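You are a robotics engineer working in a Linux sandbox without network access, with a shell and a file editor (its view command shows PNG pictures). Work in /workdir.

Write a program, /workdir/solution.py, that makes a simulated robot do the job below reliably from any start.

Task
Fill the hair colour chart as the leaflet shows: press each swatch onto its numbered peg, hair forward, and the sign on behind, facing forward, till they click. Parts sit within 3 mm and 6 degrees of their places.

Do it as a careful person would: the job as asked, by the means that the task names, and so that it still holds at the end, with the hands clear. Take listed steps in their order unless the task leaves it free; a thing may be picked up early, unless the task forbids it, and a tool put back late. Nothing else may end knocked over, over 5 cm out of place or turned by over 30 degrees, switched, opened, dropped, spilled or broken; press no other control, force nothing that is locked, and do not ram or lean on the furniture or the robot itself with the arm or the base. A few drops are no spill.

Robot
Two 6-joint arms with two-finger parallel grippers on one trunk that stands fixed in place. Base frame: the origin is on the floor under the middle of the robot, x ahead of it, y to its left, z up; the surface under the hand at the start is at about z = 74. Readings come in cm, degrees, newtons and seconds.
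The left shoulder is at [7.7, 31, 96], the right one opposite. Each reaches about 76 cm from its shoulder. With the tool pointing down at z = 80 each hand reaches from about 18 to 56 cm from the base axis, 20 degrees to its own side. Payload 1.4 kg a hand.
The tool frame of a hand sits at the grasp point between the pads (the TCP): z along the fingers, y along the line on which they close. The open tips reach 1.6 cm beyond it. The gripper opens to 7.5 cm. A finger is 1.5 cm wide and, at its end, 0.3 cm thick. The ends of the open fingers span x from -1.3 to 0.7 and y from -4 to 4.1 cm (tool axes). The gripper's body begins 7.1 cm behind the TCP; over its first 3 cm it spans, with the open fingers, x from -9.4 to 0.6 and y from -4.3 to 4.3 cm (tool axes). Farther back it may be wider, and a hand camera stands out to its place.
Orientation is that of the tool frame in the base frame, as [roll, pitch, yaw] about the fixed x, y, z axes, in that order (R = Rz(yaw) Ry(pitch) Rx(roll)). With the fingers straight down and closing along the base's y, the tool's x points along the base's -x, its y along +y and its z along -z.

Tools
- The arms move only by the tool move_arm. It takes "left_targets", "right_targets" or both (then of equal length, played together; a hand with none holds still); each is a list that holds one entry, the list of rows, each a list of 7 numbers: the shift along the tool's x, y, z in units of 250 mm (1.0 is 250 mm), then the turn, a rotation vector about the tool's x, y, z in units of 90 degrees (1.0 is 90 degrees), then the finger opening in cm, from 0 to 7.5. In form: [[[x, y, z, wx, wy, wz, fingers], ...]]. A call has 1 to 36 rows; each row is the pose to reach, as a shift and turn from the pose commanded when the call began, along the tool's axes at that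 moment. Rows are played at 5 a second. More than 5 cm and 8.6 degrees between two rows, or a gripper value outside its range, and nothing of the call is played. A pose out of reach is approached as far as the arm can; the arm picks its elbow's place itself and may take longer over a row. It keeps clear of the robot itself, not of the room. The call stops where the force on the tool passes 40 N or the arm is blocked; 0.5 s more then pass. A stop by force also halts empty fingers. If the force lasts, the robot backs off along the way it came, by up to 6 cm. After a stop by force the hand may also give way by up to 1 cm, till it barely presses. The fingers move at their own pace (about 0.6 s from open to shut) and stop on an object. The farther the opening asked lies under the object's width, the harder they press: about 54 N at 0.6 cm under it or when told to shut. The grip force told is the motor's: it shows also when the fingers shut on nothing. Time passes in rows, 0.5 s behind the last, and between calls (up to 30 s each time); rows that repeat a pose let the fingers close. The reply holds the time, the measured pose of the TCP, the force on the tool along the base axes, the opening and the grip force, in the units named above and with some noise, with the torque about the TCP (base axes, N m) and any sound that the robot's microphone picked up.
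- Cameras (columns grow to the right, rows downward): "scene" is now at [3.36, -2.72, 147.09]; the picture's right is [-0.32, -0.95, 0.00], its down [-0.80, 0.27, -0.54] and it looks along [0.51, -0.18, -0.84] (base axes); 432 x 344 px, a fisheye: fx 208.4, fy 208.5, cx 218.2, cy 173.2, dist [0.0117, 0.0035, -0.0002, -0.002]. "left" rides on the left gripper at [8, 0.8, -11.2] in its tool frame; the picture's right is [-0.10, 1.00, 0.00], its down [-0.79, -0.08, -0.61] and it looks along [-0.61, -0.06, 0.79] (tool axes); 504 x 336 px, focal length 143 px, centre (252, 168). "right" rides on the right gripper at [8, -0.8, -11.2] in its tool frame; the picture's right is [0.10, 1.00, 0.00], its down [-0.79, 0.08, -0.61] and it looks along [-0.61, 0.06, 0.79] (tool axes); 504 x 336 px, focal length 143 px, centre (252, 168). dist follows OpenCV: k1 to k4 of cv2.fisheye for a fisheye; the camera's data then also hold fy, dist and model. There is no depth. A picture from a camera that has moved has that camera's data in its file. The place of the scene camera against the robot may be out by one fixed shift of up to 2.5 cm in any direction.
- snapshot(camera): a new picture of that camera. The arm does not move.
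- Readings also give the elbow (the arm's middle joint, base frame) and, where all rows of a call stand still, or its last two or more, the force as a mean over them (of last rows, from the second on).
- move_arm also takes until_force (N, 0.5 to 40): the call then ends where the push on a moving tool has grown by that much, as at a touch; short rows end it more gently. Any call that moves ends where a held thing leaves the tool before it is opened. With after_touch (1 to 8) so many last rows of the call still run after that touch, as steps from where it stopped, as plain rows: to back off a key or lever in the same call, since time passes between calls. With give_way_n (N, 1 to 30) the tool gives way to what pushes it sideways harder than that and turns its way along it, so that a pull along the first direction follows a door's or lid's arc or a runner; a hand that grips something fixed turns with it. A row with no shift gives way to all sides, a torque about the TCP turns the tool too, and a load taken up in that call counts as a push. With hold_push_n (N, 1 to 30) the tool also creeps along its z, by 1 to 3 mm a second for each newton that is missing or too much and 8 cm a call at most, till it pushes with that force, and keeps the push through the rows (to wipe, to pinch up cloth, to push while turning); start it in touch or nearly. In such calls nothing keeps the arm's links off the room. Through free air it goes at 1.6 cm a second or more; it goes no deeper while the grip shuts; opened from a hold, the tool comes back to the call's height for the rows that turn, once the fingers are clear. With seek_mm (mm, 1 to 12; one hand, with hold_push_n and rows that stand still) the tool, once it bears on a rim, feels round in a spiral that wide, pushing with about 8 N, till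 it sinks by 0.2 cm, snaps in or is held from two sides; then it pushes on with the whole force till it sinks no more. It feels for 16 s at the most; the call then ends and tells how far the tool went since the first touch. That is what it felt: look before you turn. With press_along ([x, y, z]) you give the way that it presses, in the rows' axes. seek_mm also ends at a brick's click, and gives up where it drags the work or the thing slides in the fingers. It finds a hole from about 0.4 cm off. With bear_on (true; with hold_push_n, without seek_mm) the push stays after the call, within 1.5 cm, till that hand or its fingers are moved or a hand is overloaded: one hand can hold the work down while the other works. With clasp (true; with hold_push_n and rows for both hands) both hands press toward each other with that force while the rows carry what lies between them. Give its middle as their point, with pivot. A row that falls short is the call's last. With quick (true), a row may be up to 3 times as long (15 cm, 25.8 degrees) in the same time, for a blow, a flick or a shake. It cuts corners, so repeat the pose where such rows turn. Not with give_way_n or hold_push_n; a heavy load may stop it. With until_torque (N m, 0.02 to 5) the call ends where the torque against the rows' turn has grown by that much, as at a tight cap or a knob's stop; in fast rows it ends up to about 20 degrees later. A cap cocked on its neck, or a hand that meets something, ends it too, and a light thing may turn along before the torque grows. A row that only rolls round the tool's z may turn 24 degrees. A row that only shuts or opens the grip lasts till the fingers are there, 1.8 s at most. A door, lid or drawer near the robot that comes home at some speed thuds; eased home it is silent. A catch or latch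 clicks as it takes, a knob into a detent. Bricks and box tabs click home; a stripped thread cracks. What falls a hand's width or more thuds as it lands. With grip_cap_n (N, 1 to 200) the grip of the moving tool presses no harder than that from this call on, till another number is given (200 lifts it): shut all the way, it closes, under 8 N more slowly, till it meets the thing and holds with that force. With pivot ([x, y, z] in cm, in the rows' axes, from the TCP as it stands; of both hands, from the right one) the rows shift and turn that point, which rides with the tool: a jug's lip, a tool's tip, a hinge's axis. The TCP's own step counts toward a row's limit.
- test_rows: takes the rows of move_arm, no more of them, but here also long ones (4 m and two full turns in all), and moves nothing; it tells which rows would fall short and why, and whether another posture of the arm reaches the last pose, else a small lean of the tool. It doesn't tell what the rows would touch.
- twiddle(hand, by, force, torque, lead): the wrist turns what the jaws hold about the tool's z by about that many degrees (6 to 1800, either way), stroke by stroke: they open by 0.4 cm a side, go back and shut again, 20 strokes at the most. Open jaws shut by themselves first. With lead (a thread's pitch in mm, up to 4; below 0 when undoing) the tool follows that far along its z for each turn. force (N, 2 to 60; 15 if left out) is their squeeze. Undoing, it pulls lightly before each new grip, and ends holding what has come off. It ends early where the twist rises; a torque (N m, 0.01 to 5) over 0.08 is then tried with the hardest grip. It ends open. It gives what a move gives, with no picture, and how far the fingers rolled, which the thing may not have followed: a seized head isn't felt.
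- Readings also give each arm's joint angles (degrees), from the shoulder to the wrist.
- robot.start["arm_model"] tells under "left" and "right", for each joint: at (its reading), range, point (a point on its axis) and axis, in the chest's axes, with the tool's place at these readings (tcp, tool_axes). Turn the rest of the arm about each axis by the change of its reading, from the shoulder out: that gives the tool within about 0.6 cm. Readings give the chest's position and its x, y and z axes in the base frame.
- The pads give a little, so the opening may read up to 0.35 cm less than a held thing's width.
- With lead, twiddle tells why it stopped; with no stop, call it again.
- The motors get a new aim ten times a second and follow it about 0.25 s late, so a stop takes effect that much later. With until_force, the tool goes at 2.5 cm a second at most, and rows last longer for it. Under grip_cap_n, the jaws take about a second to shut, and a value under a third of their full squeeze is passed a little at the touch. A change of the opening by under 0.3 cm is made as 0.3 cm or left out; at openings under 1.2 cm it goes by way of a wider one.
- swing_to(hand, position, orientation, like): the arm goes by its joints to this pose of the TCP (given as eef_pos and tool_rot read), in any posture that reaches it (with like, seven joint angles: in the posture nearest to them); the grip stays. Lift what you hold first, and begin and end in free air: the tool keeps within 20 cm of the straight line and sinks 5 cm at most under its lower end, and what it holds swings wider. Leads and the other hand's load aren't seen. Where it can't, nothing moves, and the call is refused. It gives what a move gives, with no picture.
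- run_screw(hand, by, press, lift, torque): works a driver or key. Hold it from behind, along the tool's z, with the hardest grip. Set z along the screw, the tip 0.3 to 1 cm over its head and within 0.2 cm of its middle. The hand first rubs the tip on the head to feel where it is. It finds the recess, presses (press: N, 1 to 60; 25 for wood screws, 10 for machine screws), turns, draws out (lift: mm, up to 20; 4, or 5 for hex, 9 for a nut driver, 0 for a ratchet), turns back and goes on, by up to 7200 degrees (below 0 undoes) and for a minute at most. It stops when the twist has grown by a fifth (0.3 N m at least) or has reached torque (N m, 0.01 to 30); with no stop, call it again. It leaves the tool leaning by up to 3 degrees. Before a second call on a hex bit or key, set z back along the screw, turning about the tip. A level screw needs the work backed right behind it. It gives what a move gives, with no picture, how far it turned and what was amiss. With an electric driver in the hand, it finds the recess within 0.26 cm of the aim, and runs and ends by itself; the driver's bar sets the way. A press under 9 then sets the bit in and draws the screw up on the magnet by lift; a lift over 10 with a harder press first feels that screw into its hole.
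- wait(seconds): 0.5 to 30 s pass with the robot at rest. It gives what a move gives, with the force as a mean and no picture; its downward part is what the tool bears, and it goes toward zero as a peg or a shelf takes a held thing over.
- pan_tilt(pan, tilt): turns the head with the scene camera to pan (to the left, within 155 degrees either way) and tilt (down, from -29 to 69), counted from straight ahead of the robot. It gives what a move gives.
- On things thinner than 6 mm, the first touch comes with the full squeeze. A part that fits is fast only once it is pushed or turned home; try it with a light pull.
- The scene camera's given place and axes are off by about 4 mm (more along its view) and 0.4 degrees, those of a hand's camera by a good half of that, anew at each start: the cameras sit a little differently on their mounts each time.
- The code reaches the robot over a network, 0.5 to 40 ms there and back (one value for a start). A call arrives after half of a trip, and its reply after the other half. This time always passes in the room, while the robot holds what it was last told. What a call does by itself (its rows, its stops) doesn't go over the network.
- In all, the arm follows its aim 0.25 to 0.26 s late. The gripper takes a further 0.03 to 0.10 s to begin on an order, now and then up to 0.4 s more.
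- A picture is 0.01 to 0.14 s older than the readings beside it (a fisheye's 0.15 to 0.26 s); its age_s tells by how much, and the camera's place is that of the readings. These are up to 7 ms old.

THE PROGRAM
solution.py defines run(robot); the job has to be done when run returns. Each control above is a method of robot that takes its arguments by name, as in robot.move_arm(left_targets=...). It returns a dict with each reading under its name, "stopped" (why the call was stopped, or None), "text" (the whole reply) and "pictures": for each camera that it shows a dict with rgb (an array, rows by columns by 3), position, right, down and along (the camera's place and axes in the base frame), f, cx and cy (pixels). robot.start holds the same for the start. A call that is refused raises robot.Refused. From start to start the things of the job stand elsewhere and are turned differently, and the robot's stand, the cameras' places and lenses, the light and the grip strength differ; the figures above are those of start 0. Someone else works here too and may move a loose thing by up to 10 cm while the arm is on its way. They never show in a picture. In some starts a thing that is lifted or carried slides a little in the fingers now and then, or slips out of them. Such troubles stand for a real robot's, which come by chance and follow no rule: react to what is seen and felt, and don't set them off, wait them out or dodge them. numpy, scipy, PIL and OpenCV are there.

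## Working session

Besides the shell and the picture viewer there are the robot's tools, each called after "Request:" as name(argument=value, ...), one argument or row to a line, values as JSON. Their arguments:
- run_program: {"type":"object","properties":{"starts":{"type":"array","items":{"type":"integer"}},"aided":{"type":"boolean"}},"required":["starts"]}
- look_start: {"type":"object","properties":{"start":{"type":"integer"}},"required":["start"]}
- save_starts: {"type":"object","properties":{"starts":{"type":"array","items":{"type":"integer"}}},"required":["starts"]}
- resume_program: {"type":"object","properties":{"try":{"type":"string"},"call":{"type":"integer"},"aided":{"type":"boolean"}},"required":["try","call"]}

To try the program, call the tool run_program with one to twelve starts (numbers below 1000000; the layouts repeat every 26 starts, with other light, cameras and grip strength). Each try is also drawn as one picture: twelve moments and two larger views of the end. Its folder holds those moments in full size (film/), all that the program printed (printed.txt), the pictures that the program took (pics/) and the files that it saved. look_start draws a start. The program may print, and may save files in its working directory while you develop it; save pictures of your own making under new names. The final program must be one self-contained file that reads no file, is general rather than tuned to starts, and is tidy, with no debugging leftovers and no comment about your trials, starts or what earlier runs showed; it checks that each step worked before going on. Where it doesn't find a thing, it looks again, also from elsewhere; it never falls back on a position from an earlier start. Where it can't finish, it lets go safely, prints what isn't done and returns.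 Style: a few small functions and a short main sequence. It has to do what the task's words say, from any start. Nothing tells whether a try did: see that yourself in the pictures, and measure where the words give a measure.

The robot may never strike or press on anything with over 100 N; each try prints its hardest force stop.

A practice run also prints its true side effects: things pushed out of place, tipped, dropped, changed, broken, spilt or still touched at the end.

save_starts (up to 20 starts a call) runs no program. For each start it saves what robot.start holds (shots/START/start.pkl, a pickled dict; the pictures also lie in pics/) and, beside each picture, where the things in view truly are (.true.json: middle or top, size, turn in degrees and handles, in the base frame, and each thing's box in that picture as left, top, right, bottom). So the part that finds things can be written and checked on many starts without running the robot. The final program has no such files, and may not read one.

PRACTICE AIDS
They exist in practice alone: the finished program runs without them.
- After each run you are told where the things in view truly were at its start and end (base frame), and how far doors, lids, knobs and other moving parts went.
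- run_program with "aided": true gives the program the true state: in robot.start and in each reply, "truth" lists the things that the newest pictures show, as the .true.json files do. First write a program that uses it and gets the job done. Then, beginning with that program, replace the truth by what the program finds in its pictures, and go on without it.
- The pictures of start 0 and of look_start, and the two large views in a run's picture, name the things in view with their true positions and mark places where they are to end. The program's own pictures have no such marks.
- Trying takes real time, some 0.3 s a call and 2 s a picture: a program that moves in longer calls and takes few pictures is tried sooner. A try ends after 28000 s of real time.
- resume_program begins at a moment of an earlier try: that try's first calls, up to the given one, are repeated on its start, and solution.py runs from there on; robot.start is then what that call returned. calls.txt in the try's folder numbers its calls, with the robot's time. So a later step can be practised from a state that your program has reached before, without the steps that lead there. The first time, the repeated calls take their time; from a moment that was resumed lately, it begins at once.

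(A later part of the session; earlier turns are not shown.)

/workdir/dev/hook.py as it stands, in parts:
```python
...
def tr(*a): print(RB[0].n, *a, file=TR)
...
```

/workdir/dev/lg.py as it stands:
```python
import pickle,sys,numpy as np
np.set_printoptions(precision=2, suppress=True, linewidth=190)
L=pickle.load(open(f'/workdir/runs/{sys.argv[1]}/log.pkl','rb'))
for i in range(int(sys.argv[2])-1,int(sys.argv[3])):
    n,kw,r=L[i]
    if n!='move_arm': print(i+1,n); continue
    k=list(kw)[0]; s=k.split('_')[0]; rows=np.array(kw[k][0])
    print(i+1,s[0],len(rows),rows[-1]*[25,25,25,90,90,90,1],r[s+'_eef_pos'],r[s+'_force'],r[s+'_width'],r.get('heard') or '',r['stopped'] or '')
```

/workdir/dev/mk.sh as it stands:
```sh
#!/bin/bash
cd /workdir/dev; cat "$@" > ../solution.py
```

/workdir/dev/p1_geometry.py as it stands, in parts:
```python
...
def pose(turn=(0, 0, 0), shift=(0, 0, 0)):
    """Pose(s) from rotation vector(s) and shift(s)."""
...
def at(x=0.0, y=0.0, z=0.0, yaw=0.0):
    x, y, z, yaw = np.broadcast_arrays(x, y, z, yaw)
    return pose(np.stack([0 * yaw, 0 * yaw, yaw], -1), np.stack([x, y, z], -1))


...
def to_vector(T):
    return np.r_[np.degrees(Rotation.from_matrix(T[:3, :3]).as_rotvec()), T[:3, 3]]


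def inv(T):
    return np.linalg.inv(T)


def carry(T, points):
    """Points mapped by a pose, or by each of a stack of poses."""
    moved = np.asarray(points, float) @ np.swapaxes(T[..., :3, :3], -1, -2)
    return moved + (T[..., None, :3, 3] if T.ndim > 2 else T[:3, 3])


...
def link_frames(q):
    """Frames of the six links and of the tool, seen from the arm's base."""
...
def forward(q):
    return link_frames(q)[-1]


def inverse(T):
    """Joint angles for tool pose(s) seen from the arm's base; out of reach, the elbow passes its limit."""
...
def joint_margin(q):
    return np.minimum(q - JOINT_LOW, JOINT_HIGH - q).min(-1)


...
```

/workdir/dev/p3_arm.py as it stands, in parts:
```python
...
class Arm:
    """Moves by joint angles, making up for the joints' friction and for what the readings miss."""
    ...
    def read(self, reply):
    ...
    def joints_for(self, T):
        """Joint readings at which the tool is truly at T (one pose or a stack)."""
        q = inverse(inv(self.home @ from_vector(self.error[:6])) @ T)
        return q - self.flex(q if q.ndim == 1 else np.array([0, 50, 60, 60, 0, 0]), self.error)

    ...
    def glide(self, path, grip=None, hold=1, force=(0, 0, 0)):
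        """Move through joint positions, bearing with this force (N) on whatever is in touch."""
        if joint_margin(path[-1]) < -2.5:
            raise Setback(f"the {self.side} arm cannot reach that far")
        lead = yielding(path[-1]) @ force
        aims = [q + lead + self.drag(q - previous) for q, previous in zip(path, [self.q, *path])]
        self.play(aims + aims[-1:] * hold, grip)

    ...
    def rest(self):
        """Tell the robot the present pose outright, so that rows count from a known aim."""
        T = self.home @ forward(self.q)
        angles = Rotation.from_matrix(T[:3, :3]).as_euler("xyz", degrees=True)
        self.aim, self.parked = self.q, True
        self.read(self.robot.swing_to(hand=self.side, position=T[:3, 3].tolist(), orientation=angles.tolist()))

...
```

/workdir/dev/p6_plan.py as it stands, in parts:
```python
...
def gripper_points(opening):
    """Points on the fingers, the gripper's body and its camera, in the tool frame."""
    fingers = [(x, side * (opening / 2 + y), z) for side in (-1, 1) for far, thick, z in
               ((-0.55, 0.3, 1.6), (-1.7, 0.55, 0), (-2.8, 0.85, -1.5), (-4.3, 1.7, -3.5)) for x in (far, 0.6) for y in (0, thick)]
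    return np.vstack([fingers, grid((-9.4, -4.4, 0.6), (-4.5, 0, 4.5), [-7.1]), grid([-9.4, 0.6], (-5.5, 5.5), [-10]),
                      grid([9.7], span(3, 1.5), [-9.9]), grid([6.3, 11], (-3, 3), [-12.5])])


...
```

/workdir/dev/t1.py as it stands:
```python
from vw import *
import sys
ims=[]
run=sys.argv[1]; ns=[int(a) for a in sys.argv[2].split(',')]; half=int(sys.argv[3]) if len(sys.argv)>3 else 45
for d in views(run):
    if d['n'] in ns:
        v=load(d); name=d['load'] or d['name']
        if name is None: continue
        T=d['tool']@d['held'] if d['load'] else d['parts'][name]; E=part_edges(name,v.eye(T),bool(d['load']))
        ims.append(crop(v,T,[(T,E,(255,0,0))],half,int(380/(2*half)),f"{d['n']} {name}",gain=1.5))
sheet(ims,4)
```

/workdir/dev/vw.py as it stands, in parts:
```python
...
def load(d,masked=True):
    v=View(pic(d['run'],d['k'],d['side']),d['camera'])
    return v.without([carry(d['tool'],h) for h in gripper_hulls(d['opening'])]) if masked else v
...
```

```bash
cd /workdir/dev
cat >> hook.py <<'E'
_print = print
def print(*a, **k):
    if 'file' in k or not str(a[0]).startswith('Looking'): _print(*a, **k)
    else: tr('!!', *a)
E
sed -n '/PICK golden/,$p' ../runs/015_start0/trace.txt | head -24 | cut -c1-170; echo; sed -n '/PICK slate/,$p' ../runs/015_start5/trace.txt | head -50 | cut -c1-170; grep -h -E "SLID|HEARD.*stopped|DROP False|PRESS 0" ../runs/015_start*/trace.txt | cut -c1-170
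```

```text
317 PICK golden right (0, 0, 5, 0, 0)
320  part share 0.63/19 [-19.48  -4.37   1.46  -0.06]
324  part share 0.60/18 [ 2.22  0.11  0.14 -0.  ]
331   SETBACK in pick the fingers missed the golden share 0.60/18
338 survey [43.23 -8.9 ] 14 missing ['golden'] off []
347   SETBACK in look_over the head camera does not find golden share 0.86/420
350 survey [43.23 -8.9 ] 14 missing ['golden'] off []
359   SETBACK in look_over the head camera does not find golden share 0.87/421
362 survey [43.22 -8.9 ] 14 missing ['golden'] off []
368 survey [43.19 -8.72] 14 missing [] off ['golden']
368 PICK golden right (0, 0, 5, 0, 0)
372  part share 0.73/22 [-5.5  -0.29  0.43  0.05]
376  part share 0.67/20 [-1.01  0.09 -0.    0.07]
381   SETBACK in pick the fingers missed the golden share 0.67/20
388 survey [43.21 -8.9 ] 14 missing ['golden'] off []
397 survey [43.22 -9.05] 14 missing [] off ['golden']
397 PICK golden right (0, 0, 5, 0, 0)
401  part share 0.77/23 [-9.93  0.03  0.13  0.05]
404  part share 0.70/21 [-0.08  0.24 -0.39  0.07]
407   SETBACK in pick the fingers missed the golden share 0.70/21
414 survey [43.21 -8.89] 14 missing [] off ['golden']
414 PICK golden right (0, 0, 5, 0, 0)
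418  part share 0.73/22 [-1.5   0.28  0.07  0.05]
421  part share 0.67/20 [ 0.51  0.06 -0.05  0.07]

455 PICK slate grey right (0, 0, 5, 0, 0)
458  part share 1.00/30 [-12.97  -0.15  -0.8    0.08]
461  part share 1.00/30 [-0.17 -0.03 -0.09 -0.05]
465  held 2.54 [ 0.41 -0.    0.    0.    0.17  0.09]
465 STAGE slate grey [ 27. -15.] 30
471 PICK slate grey right (0, 180, 5, 0, 0)
475  part share 1.00/30 [-0.41 -0.14 -0.01  0.02]
478  part share 1.00/30 [-0.24  0.02 -0.01  0.02]
483  held 2.54 [ 0.03  0.   -0.   -0.    0.03  0.05]
483 SEAT slate grey
487  load share 0.64/18 [ 0.  0. -0. -0.  0.  0.] 2.54 SLID
487  place share 0.98/256 [ 0.19  0.14 -0.45 -0.06  0.37  3.52] true[ 0.04  0.34  3.5  -0.  ] tilt 0
487 STAGE slate grey [ 27. -12.] 90
492 PICK slate grey right (0, 180, 5, 0, 0)
495  part share 1.00/30 [-2.57 -0.06  0.25  0.06]
498  part share 1.00/30 [ 0.17  0.03 -0.03  0.03]
509  held 2.54 [-0.99  0.   -0.   -0.   -0.33 -0.94]
509 SEAT slate grey
512  load share 0.13/4 [ 0. -0.  0.  0. -0.  0.] 2.54 SLID
512  place share 0.98/275 [ 1.07 -0.35 -1.05 -0.24  0.56  4.56] true[-0.14  0.93  4.8  -0.  ] tilt 2
512 STAGE slate grey [ 27. -12.] 90
517 PICK slate grey right (0, 180, 5, 0, 0)
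520  part share 1.00/30 [ 0.56 -0.04  0.21  0.06]
523  part share 1.00/30 [ 0.2  -0.01  0.04  0.03]
534  held 2.54 [-0.74  0.   -0.   -0.   -0.23 -1.02]
534 SEAT slate grey
537  load share 0.43/13 [-0. -0. -0.  0. -0.  0.] 2.54 
537  place share 0.98/274 [ 0.85 -0.47 -1.27 -0.29  0.57  4.45] true[-0.23  0.91  4.7  -0.  ] tilt 2
542  load share 0.80/24 [-0.02  0.    0.    0.    0.37 -0.04] 2.54 
542  place share 0.98/239 [ 1.54 -0.8  -0.79  0.02  1.19  2.41] true[ 0.14  1.16  2.7  -0.  ] tilt 2
545  DROP False calls 3 [ 0.58 -0.36 -0.88 -0.25  0.42  0.73]
551  load share 0.83/24 [ 0.05 -0.    0.   -0.    0.05  0.03] 2.52 
551  place share 0.98/241 [ 1.33 -0.47 -0.85 -0.17  0.77  2.59] true[-0.11  0.73  2.9  -0.  ] tilt 2
554  DROP False calls 3 [ 0.47 -0.29 -1.03 -0.28  0.43  0.75]
560  load share 0.79/23 [ 0.01 -0.01 -0.01 -0.   -0.02  0.01] 2.51 
560  place share 0.98/241 [ 1.42 -0.63 -0.98 -0.09  1.08  2.35] true[ 0.    1.04  2.6  -1.  ] tilt 2
563  DROP False calls 3 [ 0.26 -0.15 -0.85 -0.38  0.32  0.9 ]
569  load share 0.93/27 [ 0.04 -0.03 -0.04  0.    0.07  0.02] 2.5 
569  place share 0.98/243 [ 1.18 -0.8  -0.75 -0.04  0.66  2.41] true[ 0.06  0.54  2.5  -1.  ] tilt 5
572  DROP False calls 3 [ 0.48 -0.36 -0.94 -0.28  0.48  0.67]
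573 STAGE slate grey [ 27. -15.] 30
579 PICK slate grey right (0, 180, 5, 0, 0)
582  part share 1.00/30 [ 3.52 -0.37 -0.17 -0.02]
585  part share 1.00/30 [-1.03  0.03  0.04 -0.  ]
596  held 2.54 [ 0.04  0.   -0.   -0.    0.23 -0.97]
596 SEAT slate grey
600  load share 0.57/17 [-0.01  0.01  0.01 -0.   -0.   -0.01] 2.54 
600  place share 0.99/281 [ 1.04 -0.08 -1.61 -0.52  0.58  4.6 ] true[-0.45  0.58  4.9  -1.  ] tilt 1
605  load share 0.80/24 [ 0.   -0.   -0.    0.    0.01  0.  ] 2.54 
605  place share 0.98/242 [ 1.52 -0.68 -1.1  -0.07  0.92  2.26] true[-0.04  0.94  2.6  -0.  ] tilt 2
143  load share 0.14/4 [ 0.  0.  0. -0.  0.  0.] 2.54 SLID
161  load share 0.21/6 [ 0. -0. -0. -0.  0.  0.] 2.54 SLID
261  load share 0.21/6 [0. 0. 0. 0. 0. 0.] 2.54 SLID
284  load share 0.18/5 [-0. -0.  0.  0.  0.  0.] 2.54 SLID
130  load share 0.00/0 [-0. -0. -0. -0. -0.  0.] 2.52 SLID
279  DROP False calls 3 [ 0.66 -0.63  0.01  0.2   0.27  0.81]
336  load share 0.20/3 [ 0.  0. -0.  0.  0.  0.] 2.53 SLID
355  load share 0.25/4 [-0. -0.  0.  0.  0.  0.] 2.53 SLID
403  load share 0.25/4 [ 0.  0. -0. -0.  0.  0.] 2.52 SLID
425  load share 0.38/6 [ 0. -0. -0.  0.  0.  0.] 2.52 SLID
177    HEARD snap stopped in row 2 (right hand): the force on the tool passed its limit at 43 N (the readings are from after the stop); the commanded pose is now the meas
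369  load share 0.33/6 [ 0. -0.  0. -0. -0.  0.] 2.52 SLID
389  load share 0.33/6 [ 0.  0. -0.  0. -0.  0.] 2.52 SLID
439  load share 0.44/8 [ 0.  0. -0.  0.  0.  0.] 2.52 SLID
457  load share 0.44/8 [-0.  0.  0. -0.  0. -0.] 2.55 SLID
160  load share 0.72/21 [-0.  0.  0.  0.  0.  0.] 2.54 SLID
178  load share 0.70/21 [ 0. -0.  0.  0. -0.  0.] 2.54 SLID
211  PRESS 0 calls 8 [-2.25  0.66  0.53 -0.46 -1.02 -0.11]
218  DROP False calls 3 [-0.38  0.54 -0.04 -0.27 -0.12  0.72]
268  load share 0.38/11 [ 0.  0.  0. -0.  0.  0.] 2.54 SLID
289  load share 0.36/10 [ 0. -0.  0.  0.  0.  0.] 2.54 SLID
369  load share 0.52/15 [ 0. -0.  0. -0. -0.  0.] 2.52 SLID
388  load share 0.50/14 [ 0.  0.  0.  0. -0.  0.] 2.52 SLID
441  DROP False calls 3 [ 0.7   0.82  0.13 -0.36  0.37  0.89]
487  load share 0.64/18 [ 0.  0. -0. -0.  0.  0.] 2.54 SLID
512  load share 0.13/4 [ 0. -0.  0.  0. -0.  0.] 2.54 SLID
545  DROP False calls 3 [ 0.58 -0.36 -0.88 -0.25  0.42  0.73]
554  DROP False calls 3 [ 0.47 -0.29 -1.03 -0.28  0.43  0.75]
563  DROP False calls 3 [ 0.26 -0.15 -0.85 -0.38  0.32  0.9 ]
572  DROP False calls 3 [ 0.48 -0.36 -0.94 -0.28  0.48  0.67]
608  DROP False calls 3 [ 0.49 -0.23 -0.87 -0.33  0.44  0.74]
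617  DROP False calls 3 [ 0.34 -0.33 -0.88 -0.29  0.45  0.73]
626  DROP False calls 3 [ 0.39 -0.17 -0.77 -0.42  0.33  0.79]
635  DROP False calls 3 [ 0.42 -0.25 -0.67 -0.31  0.41  0.7 ]
671  DROP False calls 3 [ 0.2  -0.11 -0.75 -0.41  0.32  0.77]
680  DROP False calls 3 [ 0.34 -0.18 -0.76 -0.44  0.31  0.73]
689  DROP False calls 3 [ 0.37 -0.2  -0.85 -0.33  0.35  0.76]
698  DROP False calls 3 [ 0.22 -0.01 -0.99 -0.49  0.31  0.75]
722    HEARD None stopped in row 5 (right hand): the held thing left the tool; the commanded pose is now the measured one
```

```bash
cd /workdir/dev; python3 lg.py 015_start5 496 512; python3 - <<'E'
import pickle,re
L=pickle.load(open('/workdir/runs/015_start5/log.pkl','rb'))
for i in (500,503,506,540):
    r=L[i][2]; print(i+1,r['right_joint angles'],[l for l in r['text'].split('\n') if not re.match(r'(left_|right_|chest|t:|head|right joints)',l)],[k for k in r if not re.match('left_|right_',k)])
E
grep -E "PICK|STAGE|BOARD|pulled" ../runs/015_start0/trace.txt | head -20; rm -f /tmp/a.png; python3 t1.py 015_start0 320,324,372,376,143,161,261,284 60
```

```text
496 r 4 [ 1.69 -0.03  4.58  0.74  0.24  1.77  4.4 ] [26.58, -10.62, 80.74] [0.0, 0.5, 1.8] 4.43  
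497 r 1 [-0.59 -0.02 -1.15 -0.26 -0.17  0.63  4.4 ] [26.29, -11.12, 80.94] [-1.1, 0.2, -2.7] 4.43  
498 snapshot
499 r 2 [ 1.03  0.11  2.9  -0.38  0.73 -1.59  4.4 ] [26.55, -10.56, 78.97] [0.7, -0.1, 0.7] 4.43  
500 r 1 [-0.08 -0.1   0.03  0.36 -0.29 -0.    4.4 ] [26.55, -10.6, 78.89] [-0.6, -0.9, 1.7] 4.43  
501 r 1 [ 0.03  0.03 -0.01 -0.12  0.1  -0.    4.4 ] [26.54, -10.6, 78.89] [0.1, 0.4, 0.8] 4.43  
502 r 1 [-0.01 -0.01  0.    0.03 -0.02  0.    4.4 ] [26.54, -10.61, 78.89] [-0.5, -0.4, 0.7] 4.43  
503 r 1 [ 0.01  0.01 -0.   -0.03  0.02  0.    4.4 ] [26.47, -10.6, 78.82] [0.8, -0.2, -0.2] 4.43  
504 r 1 [-0.05 -0.06  0.01  0.21 -0.18 -0.    4.4 ] [26.49, -10.65, 78.82] [0.4, -0.1, 0.8] 4.43  
505 r 2 [ 0.31  0.04  1.66 -0.12  0.12  0.48  4.4 ] [26.49, -10.52, 77.26] [-0.2, 0.4, 0.8] 4.43  
506 r 1 [-0.01 -0.05  0.01  0.06 -0.04 -0.48  4.4 ] [26.42, -10.62, 77.13] [0.6, -0.2, 1.0] 4.43  
507 r 1 [-0.42  0.39 -0.14 -0.56 -0.46  0.05  4.4 ] [26.46, -10.58, 77.08] [-1.9, -2.3, 0.7] 4.43  
508 r 4 [-0.16 -0.39 -0.87  0.4   0.16  1.33  0.  ] [26.3, -10.93, 77.4] [-0.6, 1.1, -1.6] 2.54  
509 r 3 [-0.8  -0.07 -4.25  0.13  0.1   0.29  0.  ] [26.49, -11.16, 81.77] [-0.8, -0.8, -1.6] 2.54  
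510 r 27 [ -0.84   9.86  -0.75  -8.27  -0.44 -86.7    0.  ] [27.91, -1.38, 83.43] [-1.6, -1.5, -0.7] 2.54  
511 r 1 [ 0.3  -0.39 -0.98  0.32  0.1   1.43  0.  ] [27.91, -1.8, 83.65] [-2.5, -2.3, -1.2] 2.54  
512 snapshot
501 [40.1, 18.7, 0.0, 129.6, 24.5, 94.3, 40.8] [] ['stopped', 'text', 't', "right joints allow a turn about the tool's z of", 'chest position', 'chest axes', 'head pan, tilt']
504 [40.1, 18.9, 0.0, 129.6, 24.5, 94.3, 40.7] [] ['stopped', 'text', 't', "right joints allow a turn about the tool's z of", 'chest position', 'chest axes', 'head pan, tilt']
507 [40.2, 22.0, 0.0, 130.6, 20.4, 94.3, 41.0] [] ['stopped', 'text', 't', "right joints allow a turn about the tool's z of", 'chest position', 'chest axes', 'head pan, tilt']
541 [55.3, 29.5, 0.0, 105.3, 38.9, 88.8, -29.1] [] ['stopped', 'text', 't', "right joints allow a turn about the tool's z of", 'chest position', 'chest axes', 'head pan, tilt']
81 BOARD [-6. -3.]
110  pulled [-5.42 -2.83] 14
110 BOARD [-1.  0.]
130  pulled [-5.83 -2.84] 14
130 PICK black left (0, 180, 5, 0, 0)
143 STAGE black [27.  3.] 90
148 PICK black left (0, 180, 5, 0, 0)
161 STAGE black [30.  3.] 120
166 PICK black left (0, 180, 5, 0, 0)
197 PICK chestnut right (0, 0, 35, 0, 0)
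229 PICK copper left (0, 0, 5, 0, 0)
241 STAGE copper [39.  6.] 150
246 PICK copper left (0, 180, 5, 0, 0)
261 STAGE copper [39.  6.] 90
266 PICK copper left (0, 180, 5, 0, 0)
284 STAGE copper [39.  6.] 120
289 PICK copper left (0, 180, 5, 0, 0)
317 PICK golden right (0, 0, 5, 0, 0)
368 PICK golden right (0, 0, 5, 0, 0)
397 PICK golden right (0, 0, 5, 0, 0)
```

View /tmp/a.png

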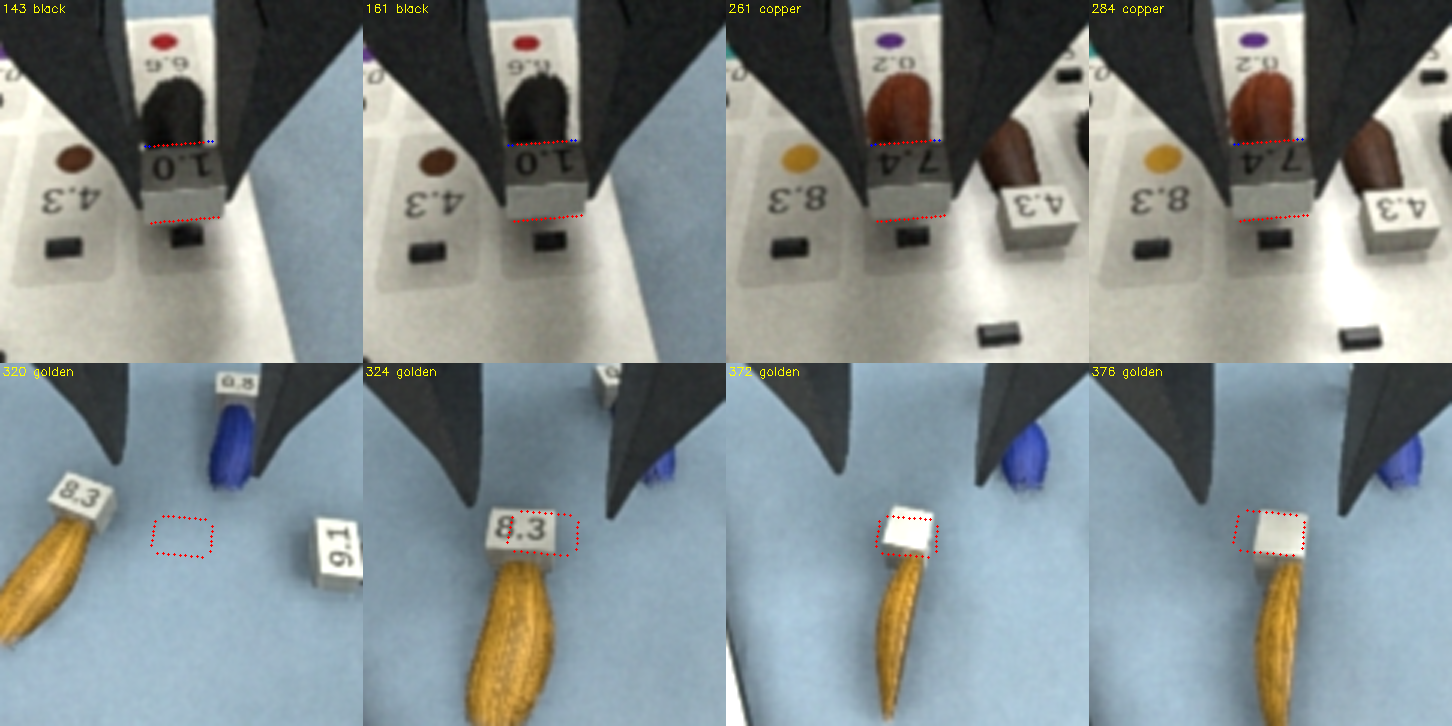

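```bash
cd /workdir/dev
cat > ex8.py <<'E'
import pickle
def run(robot):
    A=Arm(robot,'right'); np.set_printoptions(precision=1, suppress=True, linewidth=190)
    B=Arm(robot,'left'); B.glide([B.joints_for(at(24,48,96,45)@pose((0,180,0)))]); B.rest()
    A.glide([A.joints_for(at(36,-25,88,0)@pose((0,180,0)))]); A.rest()
    rng=np.random.default_rng(0); out=[]; T0=forward(A.q)
    while len(out)<500:
        x,y,z,yaw,tilt=rng.uniform((18,-40,75,-150,-25),(42,22,86,150,40))
        T=inv(A.home)@at(x,y,z,yaw)@pose((0,-tilt,0))@pose((0,180,0)); q=inverse(T)
        if joint_margin(q)<4: continue
        v=to_vector(inv(T0)@T)
        r=robot.test_rows(right_targets=[[[*map(float,v[3:]/25),*map(float,v[:3]/90),4.4]]])
        out.append((q,(x,y,z,yaw,tilt),r['text'] if isinstance(r,dict) else r))
    pickle.dump(out,open('out.pkl','wb'))
    for o in out[:8]: print(o[0],np.array(o[1]),o[2][:400])
E
./mk.sh p[1-3]_*.py ex8.py
python3 - <<'E'
import re,glob,numpy as np
E=[]
for f in glob.glob('/workdir/runs/015_start*/trace.txt'):
    L=open(f).read().split('\n')
    for a,b in zip(L,L[1:]):
        if ' load ' in a and 'true[' in b:
            n=lambda s:np.array(s.split(),float)
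            c=n(re.search(r'\[(.*?)\]',a)[1]); r,t=map(n,re.findall(r'\[(.*?)\]',b))
            E.append([*(r[3:]-t[:3]),c[4],c[5],r[2]-t[3]])
E=np.array(E); np.set_printoptions(precision=2,suppress=True)
E=E[np.abs(E[:,2])<.5]; k=np.abs(E[:,3])>0.005
print(len(E),'mean',E.mean(0),'std',E.std(0)); print('fitted',k.sum(),'y err after',E[k,1].std(),E[k,1].mean(),'before',(E[k,1]-E[k,3]).std(),'unfitted',E[~k,1].std())
E
```

```text
103 mean [-0.04 -0.02 -0.04  0.02 -0.01 -0.17] std [0.06 0.15 0.13 0.08 0.02 0.69]
fitted 61 y err after 0.16387343127577847 -0.024918032786885255 before 0.12654336115372775 unfitted 0.12732041285019724
```

Request:
run_program(
  starts=[5],
)

```text
start 5: the program ran to its end; ended at 12 s after 504 calls; force stops 0; side effects: none; picture: runs/016_start5/film.png
truly, at the start (base frame, cm): colour chart board middle [41.0, 1.8, 75.1], turned 173.0 degrees; rose pink hair swatch middle [42.8, 22.6, 74.9], turned -103.0 degrees; copper hair swatch middle [47.3, 28.7, 74.9], turned -86.0 degrees; teal hair swatch middle [34.2, 34.8, 74.9], turned -104.0 degrees; platinum hair swatch middle [54.8, 19.1, 74.9], turned -87.0 degrees; cherry red hair swatch middle [58.6, 26.4, 74.9], turned -73.0 degrees; black hair swatch middle [55.1, 35.7, 74.9], turned -125.0 degrees; moss green hair swatch middle [38.7, -18.1, 74.9], turned -111.0 degrees; golden hair swatch middle [38.6, -25.3, 74.9], turned 93.0 degrees; violet hair swatch middle [41.0, -31.9, 74.9], turned -99.0 degrees; chestnut hair swatch middle [54.4, -17.9, 74.9], turned -91.0 degrees; ink blue hair swatch middle [51.2, -26.0, 74.9], turned -73.0 degrees; slate grey hair swatch middle [51.4, -34.3, 74.9], turned -119.0 degrees; hair colour sign middle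 [73.5, -18.6, 77.4], turned -103.0 degrees
truly, at the end (base frame, cm): colour chart board middle [41.0, 1.8, 75.1], turned 173.0 degrees; rose pink hair swatch middle [42.8, 22.6, 74.9], turned -103.0 degrees; copper hair swatch middle [47.3, 28.7, 74.9], turned -86.0 degrees; teal hair swatch middle [34.2, 34.8, 74.9], turned -104.0 degrees; platinum hair swatch middle [54.8, 19.1, 74.9], turned -87.0 degrees; cherry red hair swatch middle [58.6, 26.4, 74.9], turned -73.0 degrees; black hair swatch middle [55.1, 35.7, 74.9], turned -125.0 degrees; moss green hair swatch middle [38.7, -18.1, 74.9], turned -111.0 degrees; golden hair swatch middle [38.6, -25.3, 74.9], turned 93.0 degrees; violet hair swatch middle [41.0, -31.9, 74.9], turned -99.0 degrees; chestnut hair swatch middle [54.4, -17.9, 74.9], turned -91.0 degrees; ink blue hair swatch middle [51.2, -26.0, 74.9], turned -73.0 degrees; slate grey hair swatch middle [51.4, -34.3, 74.9], turned -119.0 degrees; hair colour sign middle [73.5, -18.6, 77.4], turned -103.0 degrees
[ 43.2  26.1 112.3   9.6  17.1  25.2] [39.9 -2.4 83.  13.1 35.8] every row is in reach
[ 28.2  28.8 121.1  22.9  -5.6 -37.9] [ 34.5 -15.9  76.5  66.4   9.1] every row is in reach
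[ 55.7  11.9 123.4  45.2   1.7 -74.5] [ 25.4  -9.9  84.8 130.2  -1.7] every row is in reach
[ 13.3  16.6 125.6  37.5   0.4  62. ] [ 31.7 -20.   81.5 -48.6   0.5] every row is in reach
[ 24.5  -4.6 151.9  26.8 -20.8 106.4] [ 21.6 -12.1  83.8 -80.8 -21.6] every row is in reach
[  9.9  25.5 132.   27.9   1.4 -14.1] [ 27.7 -27.7  76.   24.1  -5.6] every row is in reach
[ -6.   29.9 102.2  63.1 -10.2  33.1] [ 34.1 -27.6  85.4 -40.5 -18.1] every row is in reach
[ 56.6  25.  101.3  52.7  -4.8 -78. ] [ 28.2  -1.5  85.9 134.7   4.9] every row is in reach
```

```bash
cd /workdir/dev; cat > t3.py <<'E'
from vw import *
import collections,re
O=pickle.load(open('/workdir/runs/016_start5/out.pkl','rb'))
print(collections.Counter(re.sub(r'[\d.]+','N',o[2])[:220] for o in O).most_common(8))
for q,p,t in O:
    if 'every' not in t:
        T=at(6,-30,96)@forward(q); F=[at(6,-30,96)@f for f in link_frames(q)]
        print(q.round(),np.round(p),'cam',carry(T,[8,0,-11]).round(),'body',carry(T,[-9,0,-9]).round(),'wr',F[3][:3,3].round(),re.findall(r'[\d.]+',t)[:4])
E
python3 t3.py | cut -c1-600 | head -50
```

```text
[('every row is in reach', 425), ("right hand would fall short: row N (row N: the arm would meet the robot's body; short by N cm and N degrees; no clear posture reaches the last pose from here)", 34), ("right hand would fall short: row N (row N: the arm would meet the robot's body; short by N cm and N degrees; no clear posture reaches the last pose from here; it does with the tool turned by [-N, N, -N] degrees about the", 14), ("right hand would fall short: row N (row N: the arm would meet the robot's body; short by N cm and N degrees; no clear posture reaches the last pose from here; it does 
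[ 46.  21. 140.  25.  -0.   0.] [ 18. -17.  76.  46.  -7.] cam [ 14. -22.  88.] body [ 25. -10.  84.] wr [ 23. -12.  99.] ['1', '1', '2.8', '6.0']
[ 70.  24. 110.  33.   6.  26.] [18.  4. 83. 44. 15.] cam [11. -3. 91.] body [23.  9. 94.] wr [ 18.   3. 107.] ['1', '1', '4.0', '5.0']
[ 81.  34. 119.  36.  16. -60.] [ 18.  -4.  77. 143. -18.] cam [22. -7. 90.] body [ 9.  3. 83.] wr [11.  3. 99.] ['1', '1', '9.8', '47.0']
[ 68.  45. 102.  54.   9. -22.] [ 20.  -7.  77.  92. -24.] cam [ 20. -10.  90.] body [19.  5. 81.] wr [20.  6. 97.] ['1', '1', '4.5', '16.0']
[ 72.  22. 115.  25.   8.  23.] [18.  5. 82. 47. 20.] cam [10. -4. 90.] body [22.  9. 94.] wr [ 16.   1. 107.] ['1', '1', '5.1', '7.0']
[ 32.  17. 141.  13.  12.  53.] [ 28. -17.  76. -22.  16.] cam [ 18. -13.  85.] body [ 34. -19.  87.] wr [ 27. -17. 101.] ['1', '1', '0.8', '1.0']
[ 60.  28. 116.  26. -21. -62.] [ 22.   3.  79. 125.  24.] cam [29. -7. 86.] body [19.  7. 91.] wr [ 23.  -1. 103.] ['1', '1', '2.5', '9.0']
[ 73.  23. 129.   9.  20.  46.] [19.  1. 77. 23. 27.] cam [ 8. -3. 84.] body [22.  3. 90.] wr [ 15.  -2. 101.] ['1', '1', '6.7', '7.0']
[ 71.  31.  95.  48.  -6. -46.] [ 20.   6.  84. 117.   8.] cam [24. -3. 94.] body [17. 12. 95.] wr [ 19.   7. 109.] ['1', '1', '2.8', '9.0']
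[ 68.  42.  90.  48.  -3. -77.] [ 25.   7.  80. 145.   3.] cam [32.  2. 90.] body [18. 12. 89.] wr [ 22.   9. 104.] ['1', '1', '3.7', '16.0']
[70. 62. 58. 52. 11. 51.] [23. 18. 77. 18. 14.] cam [13. 14. 86.] body [29. 20. 88.] wr [ 23.  17. 102.] ['1', '1', '2.6', '1.0']
[ 63.  39. 102.  47.  -4.  24.] [18. -1. 78. 39. -9.] cam [13. -5. 90.] body [26.  6. 86.] wr [ 24.   4. 101.] ['1', '1', '3.3', '4.0']
[73. 43. 84. 53. 14. 92.] [ 18.  11.  80. -19.  14.] cam [ 8. 15. 89.] body [24.  9. 91.] wr [ 19.  11. 105.] ['1', '1', '3.7', '2.0']
[-54.  12. 143.  41. -13.  40.] [ 20. -37.  81. -95. -20.] cam [ 20. -34.  94.] body [ 19. -49.  86.] wr [ 20. -49. 102.] ['1', '1', '3.2', '14.0']
[ -4.  11. 150.   7.  -2. -10.] [ 27. -32.  76.   7.  12.] cam [ 17. -33.  85.] body [ 34. -31.  87.] wr [ 27. -31. 101.] ['1', '1', '0.7', '1.0']
[-47.  11. 142.  38. -18.  57.] [  24.  -36.   82. -106.  -22.] cam [ 25. -33.  95.] body [ 21. -47.  87.] wr [ 22. -47. 103.] ['1', '1', '0.7', '4.0']
[ 55.  20. 145.  -8. -30. -50.] [ 18.  -3.  76. 112.  37.] cam [ 23. -15.  80.] body [18. -1. 89.] wr [ 19. -11.  99.] ['1', '1', '7.0', '26.0']
[ 15.  13. 142.  44.   6. -17.] [ 18. -30.  81.  33. -20.] cam [ 15. -32.  94.] body [ 28. -24.  86.] wr [ 29. -24. 102.] ['1', '1', '1.1', '2.0']
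[ 80.  39. 101.  13.  25.  40.] [18. 15. 79. 35. 36.] cam [ 7.  8. 83.] body [20. 16. 91.] wr [ 12.   8. 101.] ['1', '1', '10.5', '12.0']
[ 60.  10. 152. -10.  -0.  -0.] [19. -6. 77. 61. 28.] cam [ 13. -17.  83.] body [21. -3. 90.] wr [ 16. -13. 101.] ['1', '1', '5.9', '14.0']
[ 38.  -8. 150.  45.  20. 108.] [ 20. -21.  82. -69.  21.] cam [ 16. -10.  89.] body [ 22. -26.  94.] wr [ 20. -19. 107.] ['1', '1', '2.0', '8.0']
[ 72.  41. 100.   6. -18. -26.] [ 18.  18.  79. 103.  38.] cam [21.  5. 82.] body [18. 19. 91.] wr [ 19.   7. 101.] ['1', '1', '11.6', '26.0']
[ 43.   3. 138.  36. -30. -84.] [ 21. -10.  83. 128.  30.] cam [ 28. -20.  88.] body [19. -8. 95.] wr [ 23. -14. 107.] ['1', '1', '0.8', '5.0']
[-49.  10. 140.  38. -20.  67.] [  26.  -38.   83. -118.  -22.] cam [ 27. -35.  96.] body [ 20. -49.  88.] wr [ 22. -48. 104.] ['1', '1', '0.3', '2.0']
[ 66.  50.  80.  53.  17. 102.] [ 25.  10.  77. -36.  18.] cam [16. 16. 85.] body [30.  6. 88.] wr [ 24.  11. 102.] ['1', '1', '4.3', '4.0']
[ 41.  18. 138.  20.  11.  69.] [ 25. -12.  77. -28.  12.] cam [16. -8. 86.] body [ 31. -16.  87.] wr [ 25. -13. 101.] ['1', '1', '1.5', '2.0']
[-21.   2. 154.  30.  -8.  55.] [ 21. -29.  80. -77. -10.] cam [ 19. -23.  92.] body [ 23. -39.  87.] wr [ 23. -37. 102.] ['1', '1', '1.8', '7.0']
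[77. 59. 52. 72. 38. 94.] [ 23.  16.  84. -16.  38.] cam [11. 20. 87.] body [25. 16. 96.] wr [ 17.  18. 107.] ['1', '1', '0.9', '1.0']
[ 61.  35. 110.  24. -37. -70.] [ 19.   8.  79. 136.  39.] cam [28. -1. 82.] body [18.  9. 91.] wr [ 23.   2. 101.] ['1', '1', '5.8', '20.0']
[ 54.  26. 131.  22.   2.  75.] [ 19.  -5.  75. -21.   2.] cam [12. -2. 86.] body [28. -9. 85.] wr [23. -7. 99.] ['1', '1', '1.5', '1.0']
[ 47.  -5. 153.  23. -16. -59.] [ 19. -15.  80. 107.  19.] cam [ 22. -26.  88.] body [ 17. -10.  92.] wr [ 18. -17. 105.] ['1', '1', '4.0', '20.0']
[-27. -17. 151.  35.  -2.  -8.] [ 20. -38.  84. -19.  11.] cam [ 11. -34.  93.] body [ 27. -40.  95.] wr [ 20. -37. 109.] ['1', '1', '4.8', '5.0']
[  45.   17.  139.   25.  -10. -103.] [ 25. -13.  76. 147.  11.] cam [ 33. -18.  86.] body [19. -9. 87.] wr [ 24. -12. 101.] ['1', '1', '2.8', '20.0']
[71. 61. 48. 71. -0. -4.] [21. 13. 83. 75.  0.] cam [19.  6. 94.] body [23. 22. 92.] wr [ 22.  17. 107.] ['1', '1', '1.6', '3.0']
[64. 41. 80. 69. -3. 17.] [ 19.   3.  86.  48. -10.] cam [15. -2. 98.] body [26. 10. 93.] wr [ 25.   9. 109.] ['1', '1', '1.0', '2.0']
[ 60.  34. 114.  21.   5.  21.] [23.  1. 76. 38. 12.] cam [16. -5. 85.] body [29.  5. 87.] wr [ 23.   0. 101.] ['1', '1', '3.4', '4.0']
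[ 70.  21. 110.  45.  -5. -56.] [ 19.   0.  84. 126.   6.] cam [25. -7. 94.] body [15.  7. 94.] wr [ 18.   2. 109.] ['1', '1', '3.6', '14.0']
[ 68.  56.  76.  67.   5. -15.] [ 21.   1.  77.  84. -20.] cam [21. -3. 90.] body [22. 12. 83.] wr [23. 13. 98.] ['1', '1', '2.5', '7.0']
[ 75.  38. 107.  40.  17. -73.] [ 23.   1.  78. 149. -18.] cam [27. -2. 91.] body [14.  6. 84.] wr [ 15.   6. 100.] ['1', '1', '7.6', '37.0']
[-38.  -4. 149.  37.  -1.  52.] [ 21. -37.  82. -90.  -2.] cam [ 21. -29.  93.] body [ 21. -46.  91.] wr [ 21. -42. 106.] ['1', '1', '1.2', '5.0']
[ 61.  38. 114.  36.   7. -42.] [ 24.  -7.  75. 103. -11.] cam [ 26. -13.  87.] body [22.  3. 82.] wr [23.  1. 98.] ['1', '1', '0.6', '3.0']
[ 59.  16. 119.  46.   4. 100.] [ 20.  -2.  84. -41.   4.] cam [13.  4. 94.] body [26. -7. 94.] wr [ 22.  -4. 108.] ['1', '1', '0.8', '1.0']
[ 69.  24. 142.  20.  14. -70.] [ 21. -13.  76. 140. -15.] cam [ 25. -16.  88.] body [13. -6. 82.] wr [15. -7. 98.] ['1', '1', '6.1', '37.0']
[70. 62. 59. 52.  5. 37.] [22. 16. 77. 32.  9.] cam [14. 11. 86.] body [28. 20. 87.] wr [ 23.  16. 101.] ['1', '1', '1.4', '1.0']
[ 35.   2. 151.  26.  10. -93.] [ 26. -25.  80. 128. -10.] cam [ 30. -29.  92.] body [ 20. -16.  87.] wr [ 22. -19. 103.] ['1', '1', '0.8', '8.0']
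[ 55.   3. 146.  37.   8. -53.] [ 20. -20.  82. 109. -10.] cam [ 22. -26.  94.] body [ 17. -10.  89.] wr [ 18. -12. 104.] ['1', '1', '2.9', '17.0']
[ 56.  16. 140.   7. -11. -33.] [21. -6. 77. 90. 20.] cam [ 21. -18.  85.] body [21. -1. 89.] wr [ 20. -10. 101.] ['1', '1', '3.3', '11.0']
[ 44.   9. 144.  31.   4. -51.] [ 22. -21.  79.  95.  -6.] cam [ 23. -27.  91.] body [ 22. -11.  88.] wr [ 22. -14. 103.] ['1', '1', '0.7', '4.0']
[ -7. -13. 154.  29.   2.  14.] [ 22. -32.  82. -21.  10.] cam [ 13. -28.  91.] body [ 29. -34.  92.] wr [ 22. -32. 106.] ['1', '1', '2.3', '3.0']
```

```bash
cd /workdir/dev; cat > t3.py <<'E'
from vw import *
import re,itertools
O=pickle.load(open('/workdir/runs/016_start5/out.pkl','rb'))
Q=[o[0] for o in O]+[np.array([40.2,22,130.6,20.4,4.3,41]),np.array([55.3,29.5,105.3,38.9,-1.2,-29.1])]
bad=np.array(['every' not in o[2] for o in O]+[True,True]); X=[]
for q in Q:
    T=at(6,-30,96)@forward(q); F=[at(6,-30,96)@f for f in link_frames(q)]
    P=np.vstack([carry(T,gripper_points(4.4)),F[3][:3,3]])
    X.append([np.hypot(P[:,0],P[:,1]).min(),P[:,0].min(),-q[2],-q[0],np.hypot(P[:,0]-6,P[:,1]+30).min(),np.hypot(P[:,0],np.maximum(np.abs(P[:,1])-12,0)).min(),np.hypot(P[:,0],np.maximum(np.abs(P[:,1])-30,0)).min(),T[0,3],F[3][0,3]])
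X=np.array(X); names='r minx -q3 -q1 rbase r12 r30 tcpx wx'.split(); print(X[-2:].round(1)); res=[]
for k in (1,2,3):
  for c in itertools.combinations(range(len(names)),k):
    best=None
    for th in itertools.product(*[np.unique(X[bad,i].round(0)+.5) for i in c[:-1]]):
        rest=bad&~(X[:,c[:-1]]<=th).any(1) if k>1 else bad
        t=[*th,X[rest,c[-1]].max() if rest.any() else -999]; ok=(~(X[:,c]<=t).any(1)).sum()
        if best is None or ok>best[0]: best=(ok,[names[i] for i in c],np.round(t,1))
    res.append(best)
  print(sorted([r for r in res if len(r[1])==k],key=lambda r:-r[0])[:3])
E
python3 t3.py
```

```text
[[  15.8   13.7 -130.6  -40.2   18.1   13.8   13.7   26.5   27.8]
 [  21.9   21.7 -105.3  -55.3   23.6   21.7   21.7   27.6   26.8]]
[(np.int64(279), ['wx'], array([28.9])), (np.int64(233), ['tcpx'], array([30.9])), (np.int64(228), ['r30'], array([21.7]))]
[(np.int64(318), ['r30', 'wx'], array([14.5, 26.8])), (np.int64(315), ['minx', 'wx'], array([14.5, 26.8])), (np.int64(305), ['minx', '-q1'], array([ 16.5, -55.3]))]
[(np.int64(322), ['rbase', 'r12', 'wx'], array([ 6.5, 14.5, 26.8])), (np.int64(322), ['r12', 'tcpx', 'wx'], array([14.5, 18.5, 26.8])), (np.int64(321), ['r', 'rbase', 'wx'], array([16.5,  6.5, 26.9]))]
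```

```bash
cd /workdir/dev; python3 lg.py 015_start5 535 551; python3 - <<'E'
import pickle,re
L=pickle.load(open('/workdir/runs/015_start5/log.pkl','rb'))
for i in range(534,545):
    r=L[i][2]
    if 'right_joint angles' in r: print(i+1,r['right_joint angles'],r['right_elbow'],r['left_eef_pos'])
E
cat >> t3.py <<'E'
for q,b,x in zip(Q,bad,X):
    if q[0]>48 and x[1]>14.5: print(int(b),q.round(),x[[0,1,7,8]].round(1))
E
python3 t3.py | tail -n +6 | sort -k2.2,2 -k3,3 | awk 'NR%2==0 || $1==1' | head -50
```

```text
535 r 25 [ -1.18   9.95  -0.66  -8.21  -0.18 -83.7    0.  ] [27.97, -1.33, 83.43] [-0.6, -2.2, 0.3] 2.54  
536 r 1 [ 0.34 -0.46 -0.92  0.2  -0.1   1.59  0.  ] [27.96, -1.74, 83.62] [-0.1, 0.7, -0.8] 2.54  
537 snapshot
538 r 2 [ 0.45  0.94  3.22 -0.5   0.72 -1.86  0.  ] [27.78, -1.33, 81.46] [1.0, -0.5, 1.1] 2.54  
539 r 1 [ 0.01 -0.02  0.    0.06  0.04  0.    0.  ] [27.75, -1.32, 81.46] [0.6, 0.1, 1.5] 2.54  
540 r 1 [-0.02  0.03  0.   -0.1  -0.06 -0.    0.  ] [27.75, -1.32, 81.46] [-0.4, -0.2, -0.2] 2.54  
541 r 1 [-0.14 -0.63 -1.29  0.36 -0.34  1.32  0.  ] [27.64, -1.93, 81.62] [-0.8, -1.1, -0.9] 2.54  
542 snapshot
543 r 5 [ 0.08  0.64  2.72 -0.31  0.37 -0.67  0.  ] [27.83, -1.0, 80.1] [0.5, -0.2, 0.7] 2.52  
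544 r 35 [-0.31 -0.34 -0.73  0.44 -0.78 -0.19  0.  ] [27.83, -1.13, 80.09] [0.3, 0.3, -0.7] 2.52  
545 r 35 [ 0.06  0.01 -0.02 -0.01 -0.01 -0.02  0.  ] [27.81, -1.11, 79.98] [0.4, 0.5, 0.1] 2.52  
546 r 1 [-0.4  -0.56 -2.28  0.17 -0.16  0.96  0.  ] [28.04, -1.33, 82.01] [-0.9, 1.0, -1.0] 2.52  
547 r 1 [ 0.41  0.86  1.55 -0.58  0.96 -1.3   0.  ] [28.04, -0.86, 81.74] [-1.1, -0.2, 1.6] 2.52  
548 r 1 [ 0.01 -0.01 -0.    0.05  0.03  0.02  0.  ] [27.91, -1.0, 81.6] [0.6, 0.0, 0.8] 2.52  
549 r 1 [ 0.05 -0.09 -0.01  0.32  0.18  0.01  0.  ] [27.87, -1.01, 81.56] [-0.3, 0.2, -0.3] 2.52  
550 r 1 [-0.18 -0.61 -1.29  0.13 -0.63  1.23  0.  ] [27.87, -1.5, 81.76] [-1.1, -0.9, -1.1] 2.52  
551 snapshot
535 [55.4, 27.5, 0.0, 103.7, 40.9, 88.7, -28.9] [14.09, -18.31, 119.4] [25.14, 46.98, 96.1]
536 [55.0, 27.4, 0.0, 103.4, 42.2, 88.8, -28.9] [14.1, -18.41, 119.4] [25.14, 46.98, 96.1]
538 [55.6, 29.6, 0.0, 105.4, 37.4, 88.8, -29.1] [14.51, -17.6, 118.9] [25.14, 46.98, 96.1]
539 [55.7, 29.6, 0.0, 105.4, 37.4, 88.8, -29.1] [14.51, -17.6, 118.9] [25.14, 46.98, 96.1]
540 [55.7, 29.6, 0.0, 105.4, 37.4, 88.8, -29.1] [14.51, -17.6, 118.9] [25.14, 46.98, 96.1]
541 [55.3, 29.5, 0.0, 105.3, 38.9, 88.8, -29.1] [14.58, -17.7, 119.01] [25.14, 46.98, 96.1]
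543 [55.8, 31.8, 0.0, 105.6, 35.0, 88.8, -28.7] [14.9, -16.8, 118.39] [25.14, 46.98, 96.1]
544 [55.7, 31.7, 0.0, 105.8, 35.0, 88.7, -28.8] [15.0, -16.91, 118.51] [25.14, 46.98, 96.1]
545 [55.7, 31.9, 0.0, 105.7, 35.1, 88.8, -28.8] [15.01, -16.79, 118.39] [25.14, 46.98, 96.1]
0 [ 49.  37. 121.  41.   6. -18.] [21.4 17.1 22.3 27.4]
0 [ 49.  43.  96.  49.  21. -66.] [25.9 25.9 36.5 32.5]
0 [ 50.  21. 113.  42. -20. -78.] [19.  18.9 26.5 27.2]
0 [ 50.  31. 103.  44.  -1. -42.] [24.7 24.4 30.3 30. ]
0 [ 50.  38.  86.  35. -33. -54.] [28.3 26.6 32.1 32.8]
0 [ 50.  54.  65.  68.   9. -50.] [31.2 30.1 37.6 36.8]
0 [ 50.  73.  40.  69. -10.  78.] [28.1 23.9 32.8 39.4]
0 [ 51.  20. 121.  25. -13. -43.] [20.7 20.7 26.6 25.6]
0 [ 51.  53.  77.  50.  -0. 106.] [28.3 23.8 32.4 35. ]
0 [ 52.  55.  67.  39. -21. -45.] [32.3 29.8 35.9 35.2]
1 [ 52.  10. 147.  -4. -13. -24.] [17.6 15.9 22.3 19.4]
0 [ 53.  57.  63.  46. -25. -60.] [31.6 28.2 34.7 35.3]
0 [ 54.  69.  52.  70. -11.  44.] [20.3 19.  26.5 36. ]
0 [ 55.  24. 121.  22.  -4. -16.] [19.4 17.8 25.1 24.3]
0 [ 55.  60.  63.  59.  18. -83.] [29.3 28.4 41.1 34.2]
1 [ 55.  30. 105.  39.  -1. -29.] [21.9 21.7 27.6 26.8]
0 [ 56.  31. 111.   5.   8.  13.] [18.4 18.2 32.4 26. ]
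0 [ 56.  48.  73.  59. -13. -92.] [24.  23.  31.7 31.4]
1 [ 56.  16. 140.   7. -11. -33.] [15.5 15.5 21.  19.8]
0 [ 57.  25. 101.  53.  -5. -78.] [18.3 18.3 28.2 26.1]
0 [ 57.  55.  78.  54. -15.  68.] [16.5 14.5 21.9 31.2]
0 [ 58.  12. 124.  10.  -1.  -2.] [18.5 15.8 26.3 21.3]
0 [ 58.  72.  31.  78.   1. -35.] [29.8 28.  33.9 33.8]
0 [ 60.  42.  75.  59.  -2. -31.] [23.4 22.8 28.5 28.2]
1 [ 60.  28. 116.  26. -21. -62.] [15.2 14.8 21.9 22.8]
0 [ 61.  42.  84.  70.   4. -12.] [18.8 18.5 23.4 27.1]
1 [ 61.  38. 114.  36.   7. -42.] [16.5 16.3 24.3 23. ]
0 [ 63.  51.  78.  56.   6. -54.] [22.7 19.9 29.6 26.9]
0 [ 64.  36.  90.  59.   2. -18.] [17.6 17.6 23.  24.1]
0 [ 64.  64.  56.  52.  -6. -34.] [26.  21.9 28.5 27.9]
0 [ 66.  49.  85.  54.   6. -36.] [19.2 17.  24.7 23.6]
1 [ 66.  51.  87.  55.   5. -21.] [17.1 17.  22.4 23.4]
1 [ 68.  56.  76.  67.   5. -15.] [16.6 16.1 21.2 23.1]
0 [49. 51. 72. 38.  1.  2.] [26.9 26.9 39.1 36.6]
0 [52. 58. 64. 59. -7. 81.] [24.  20.2 29.8 35.6]
0 [53. 66. 50. 63.  1. 37.] [23.4 21.6 33.4 36.9]
0 [54. 52. 61. 43.  5. 11.] [25.1 24.6 37.9 34. ]
0 [55. 52. 82. 18. -3. -6.] [25.7 25.7 35.9 31.9]
0 [56. 36. 86. 59. -0.  1.] [18.8 17.6 26.2 29. ]
0 [57. 50. 82. 47.  2. 87.] [19.8 15.7 27.1 30.3]
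0 [59. 37. 99. 28. 35. 63.] [17.9 17.5 34.1 26.3]
0 [60. 68. 33. 63. 26. 58.] [25.5 21.6 37.4 32. ]
0 [62. 46. 89. 44.  0.  1.] [16.4 15.8 23.7 25.8]
0 [62. 63. 47. 62. 22. 71.] [22.6 17.  32.4 29.4]
0 [64. 49. 88. 16.  0.  1.] [18.5 18.4 28.1 25.1]
1 [64. 49. 79. 43. 29. 71.] [18.1 14.8 30.9 25.8]
0 [65. 58. 61. 49.  3. 16.] [17.3 15.9 27.  26.9]
1 [71. 61. 48. 71. -0. -4.] [15.6 15.3 21.  22.1]
```

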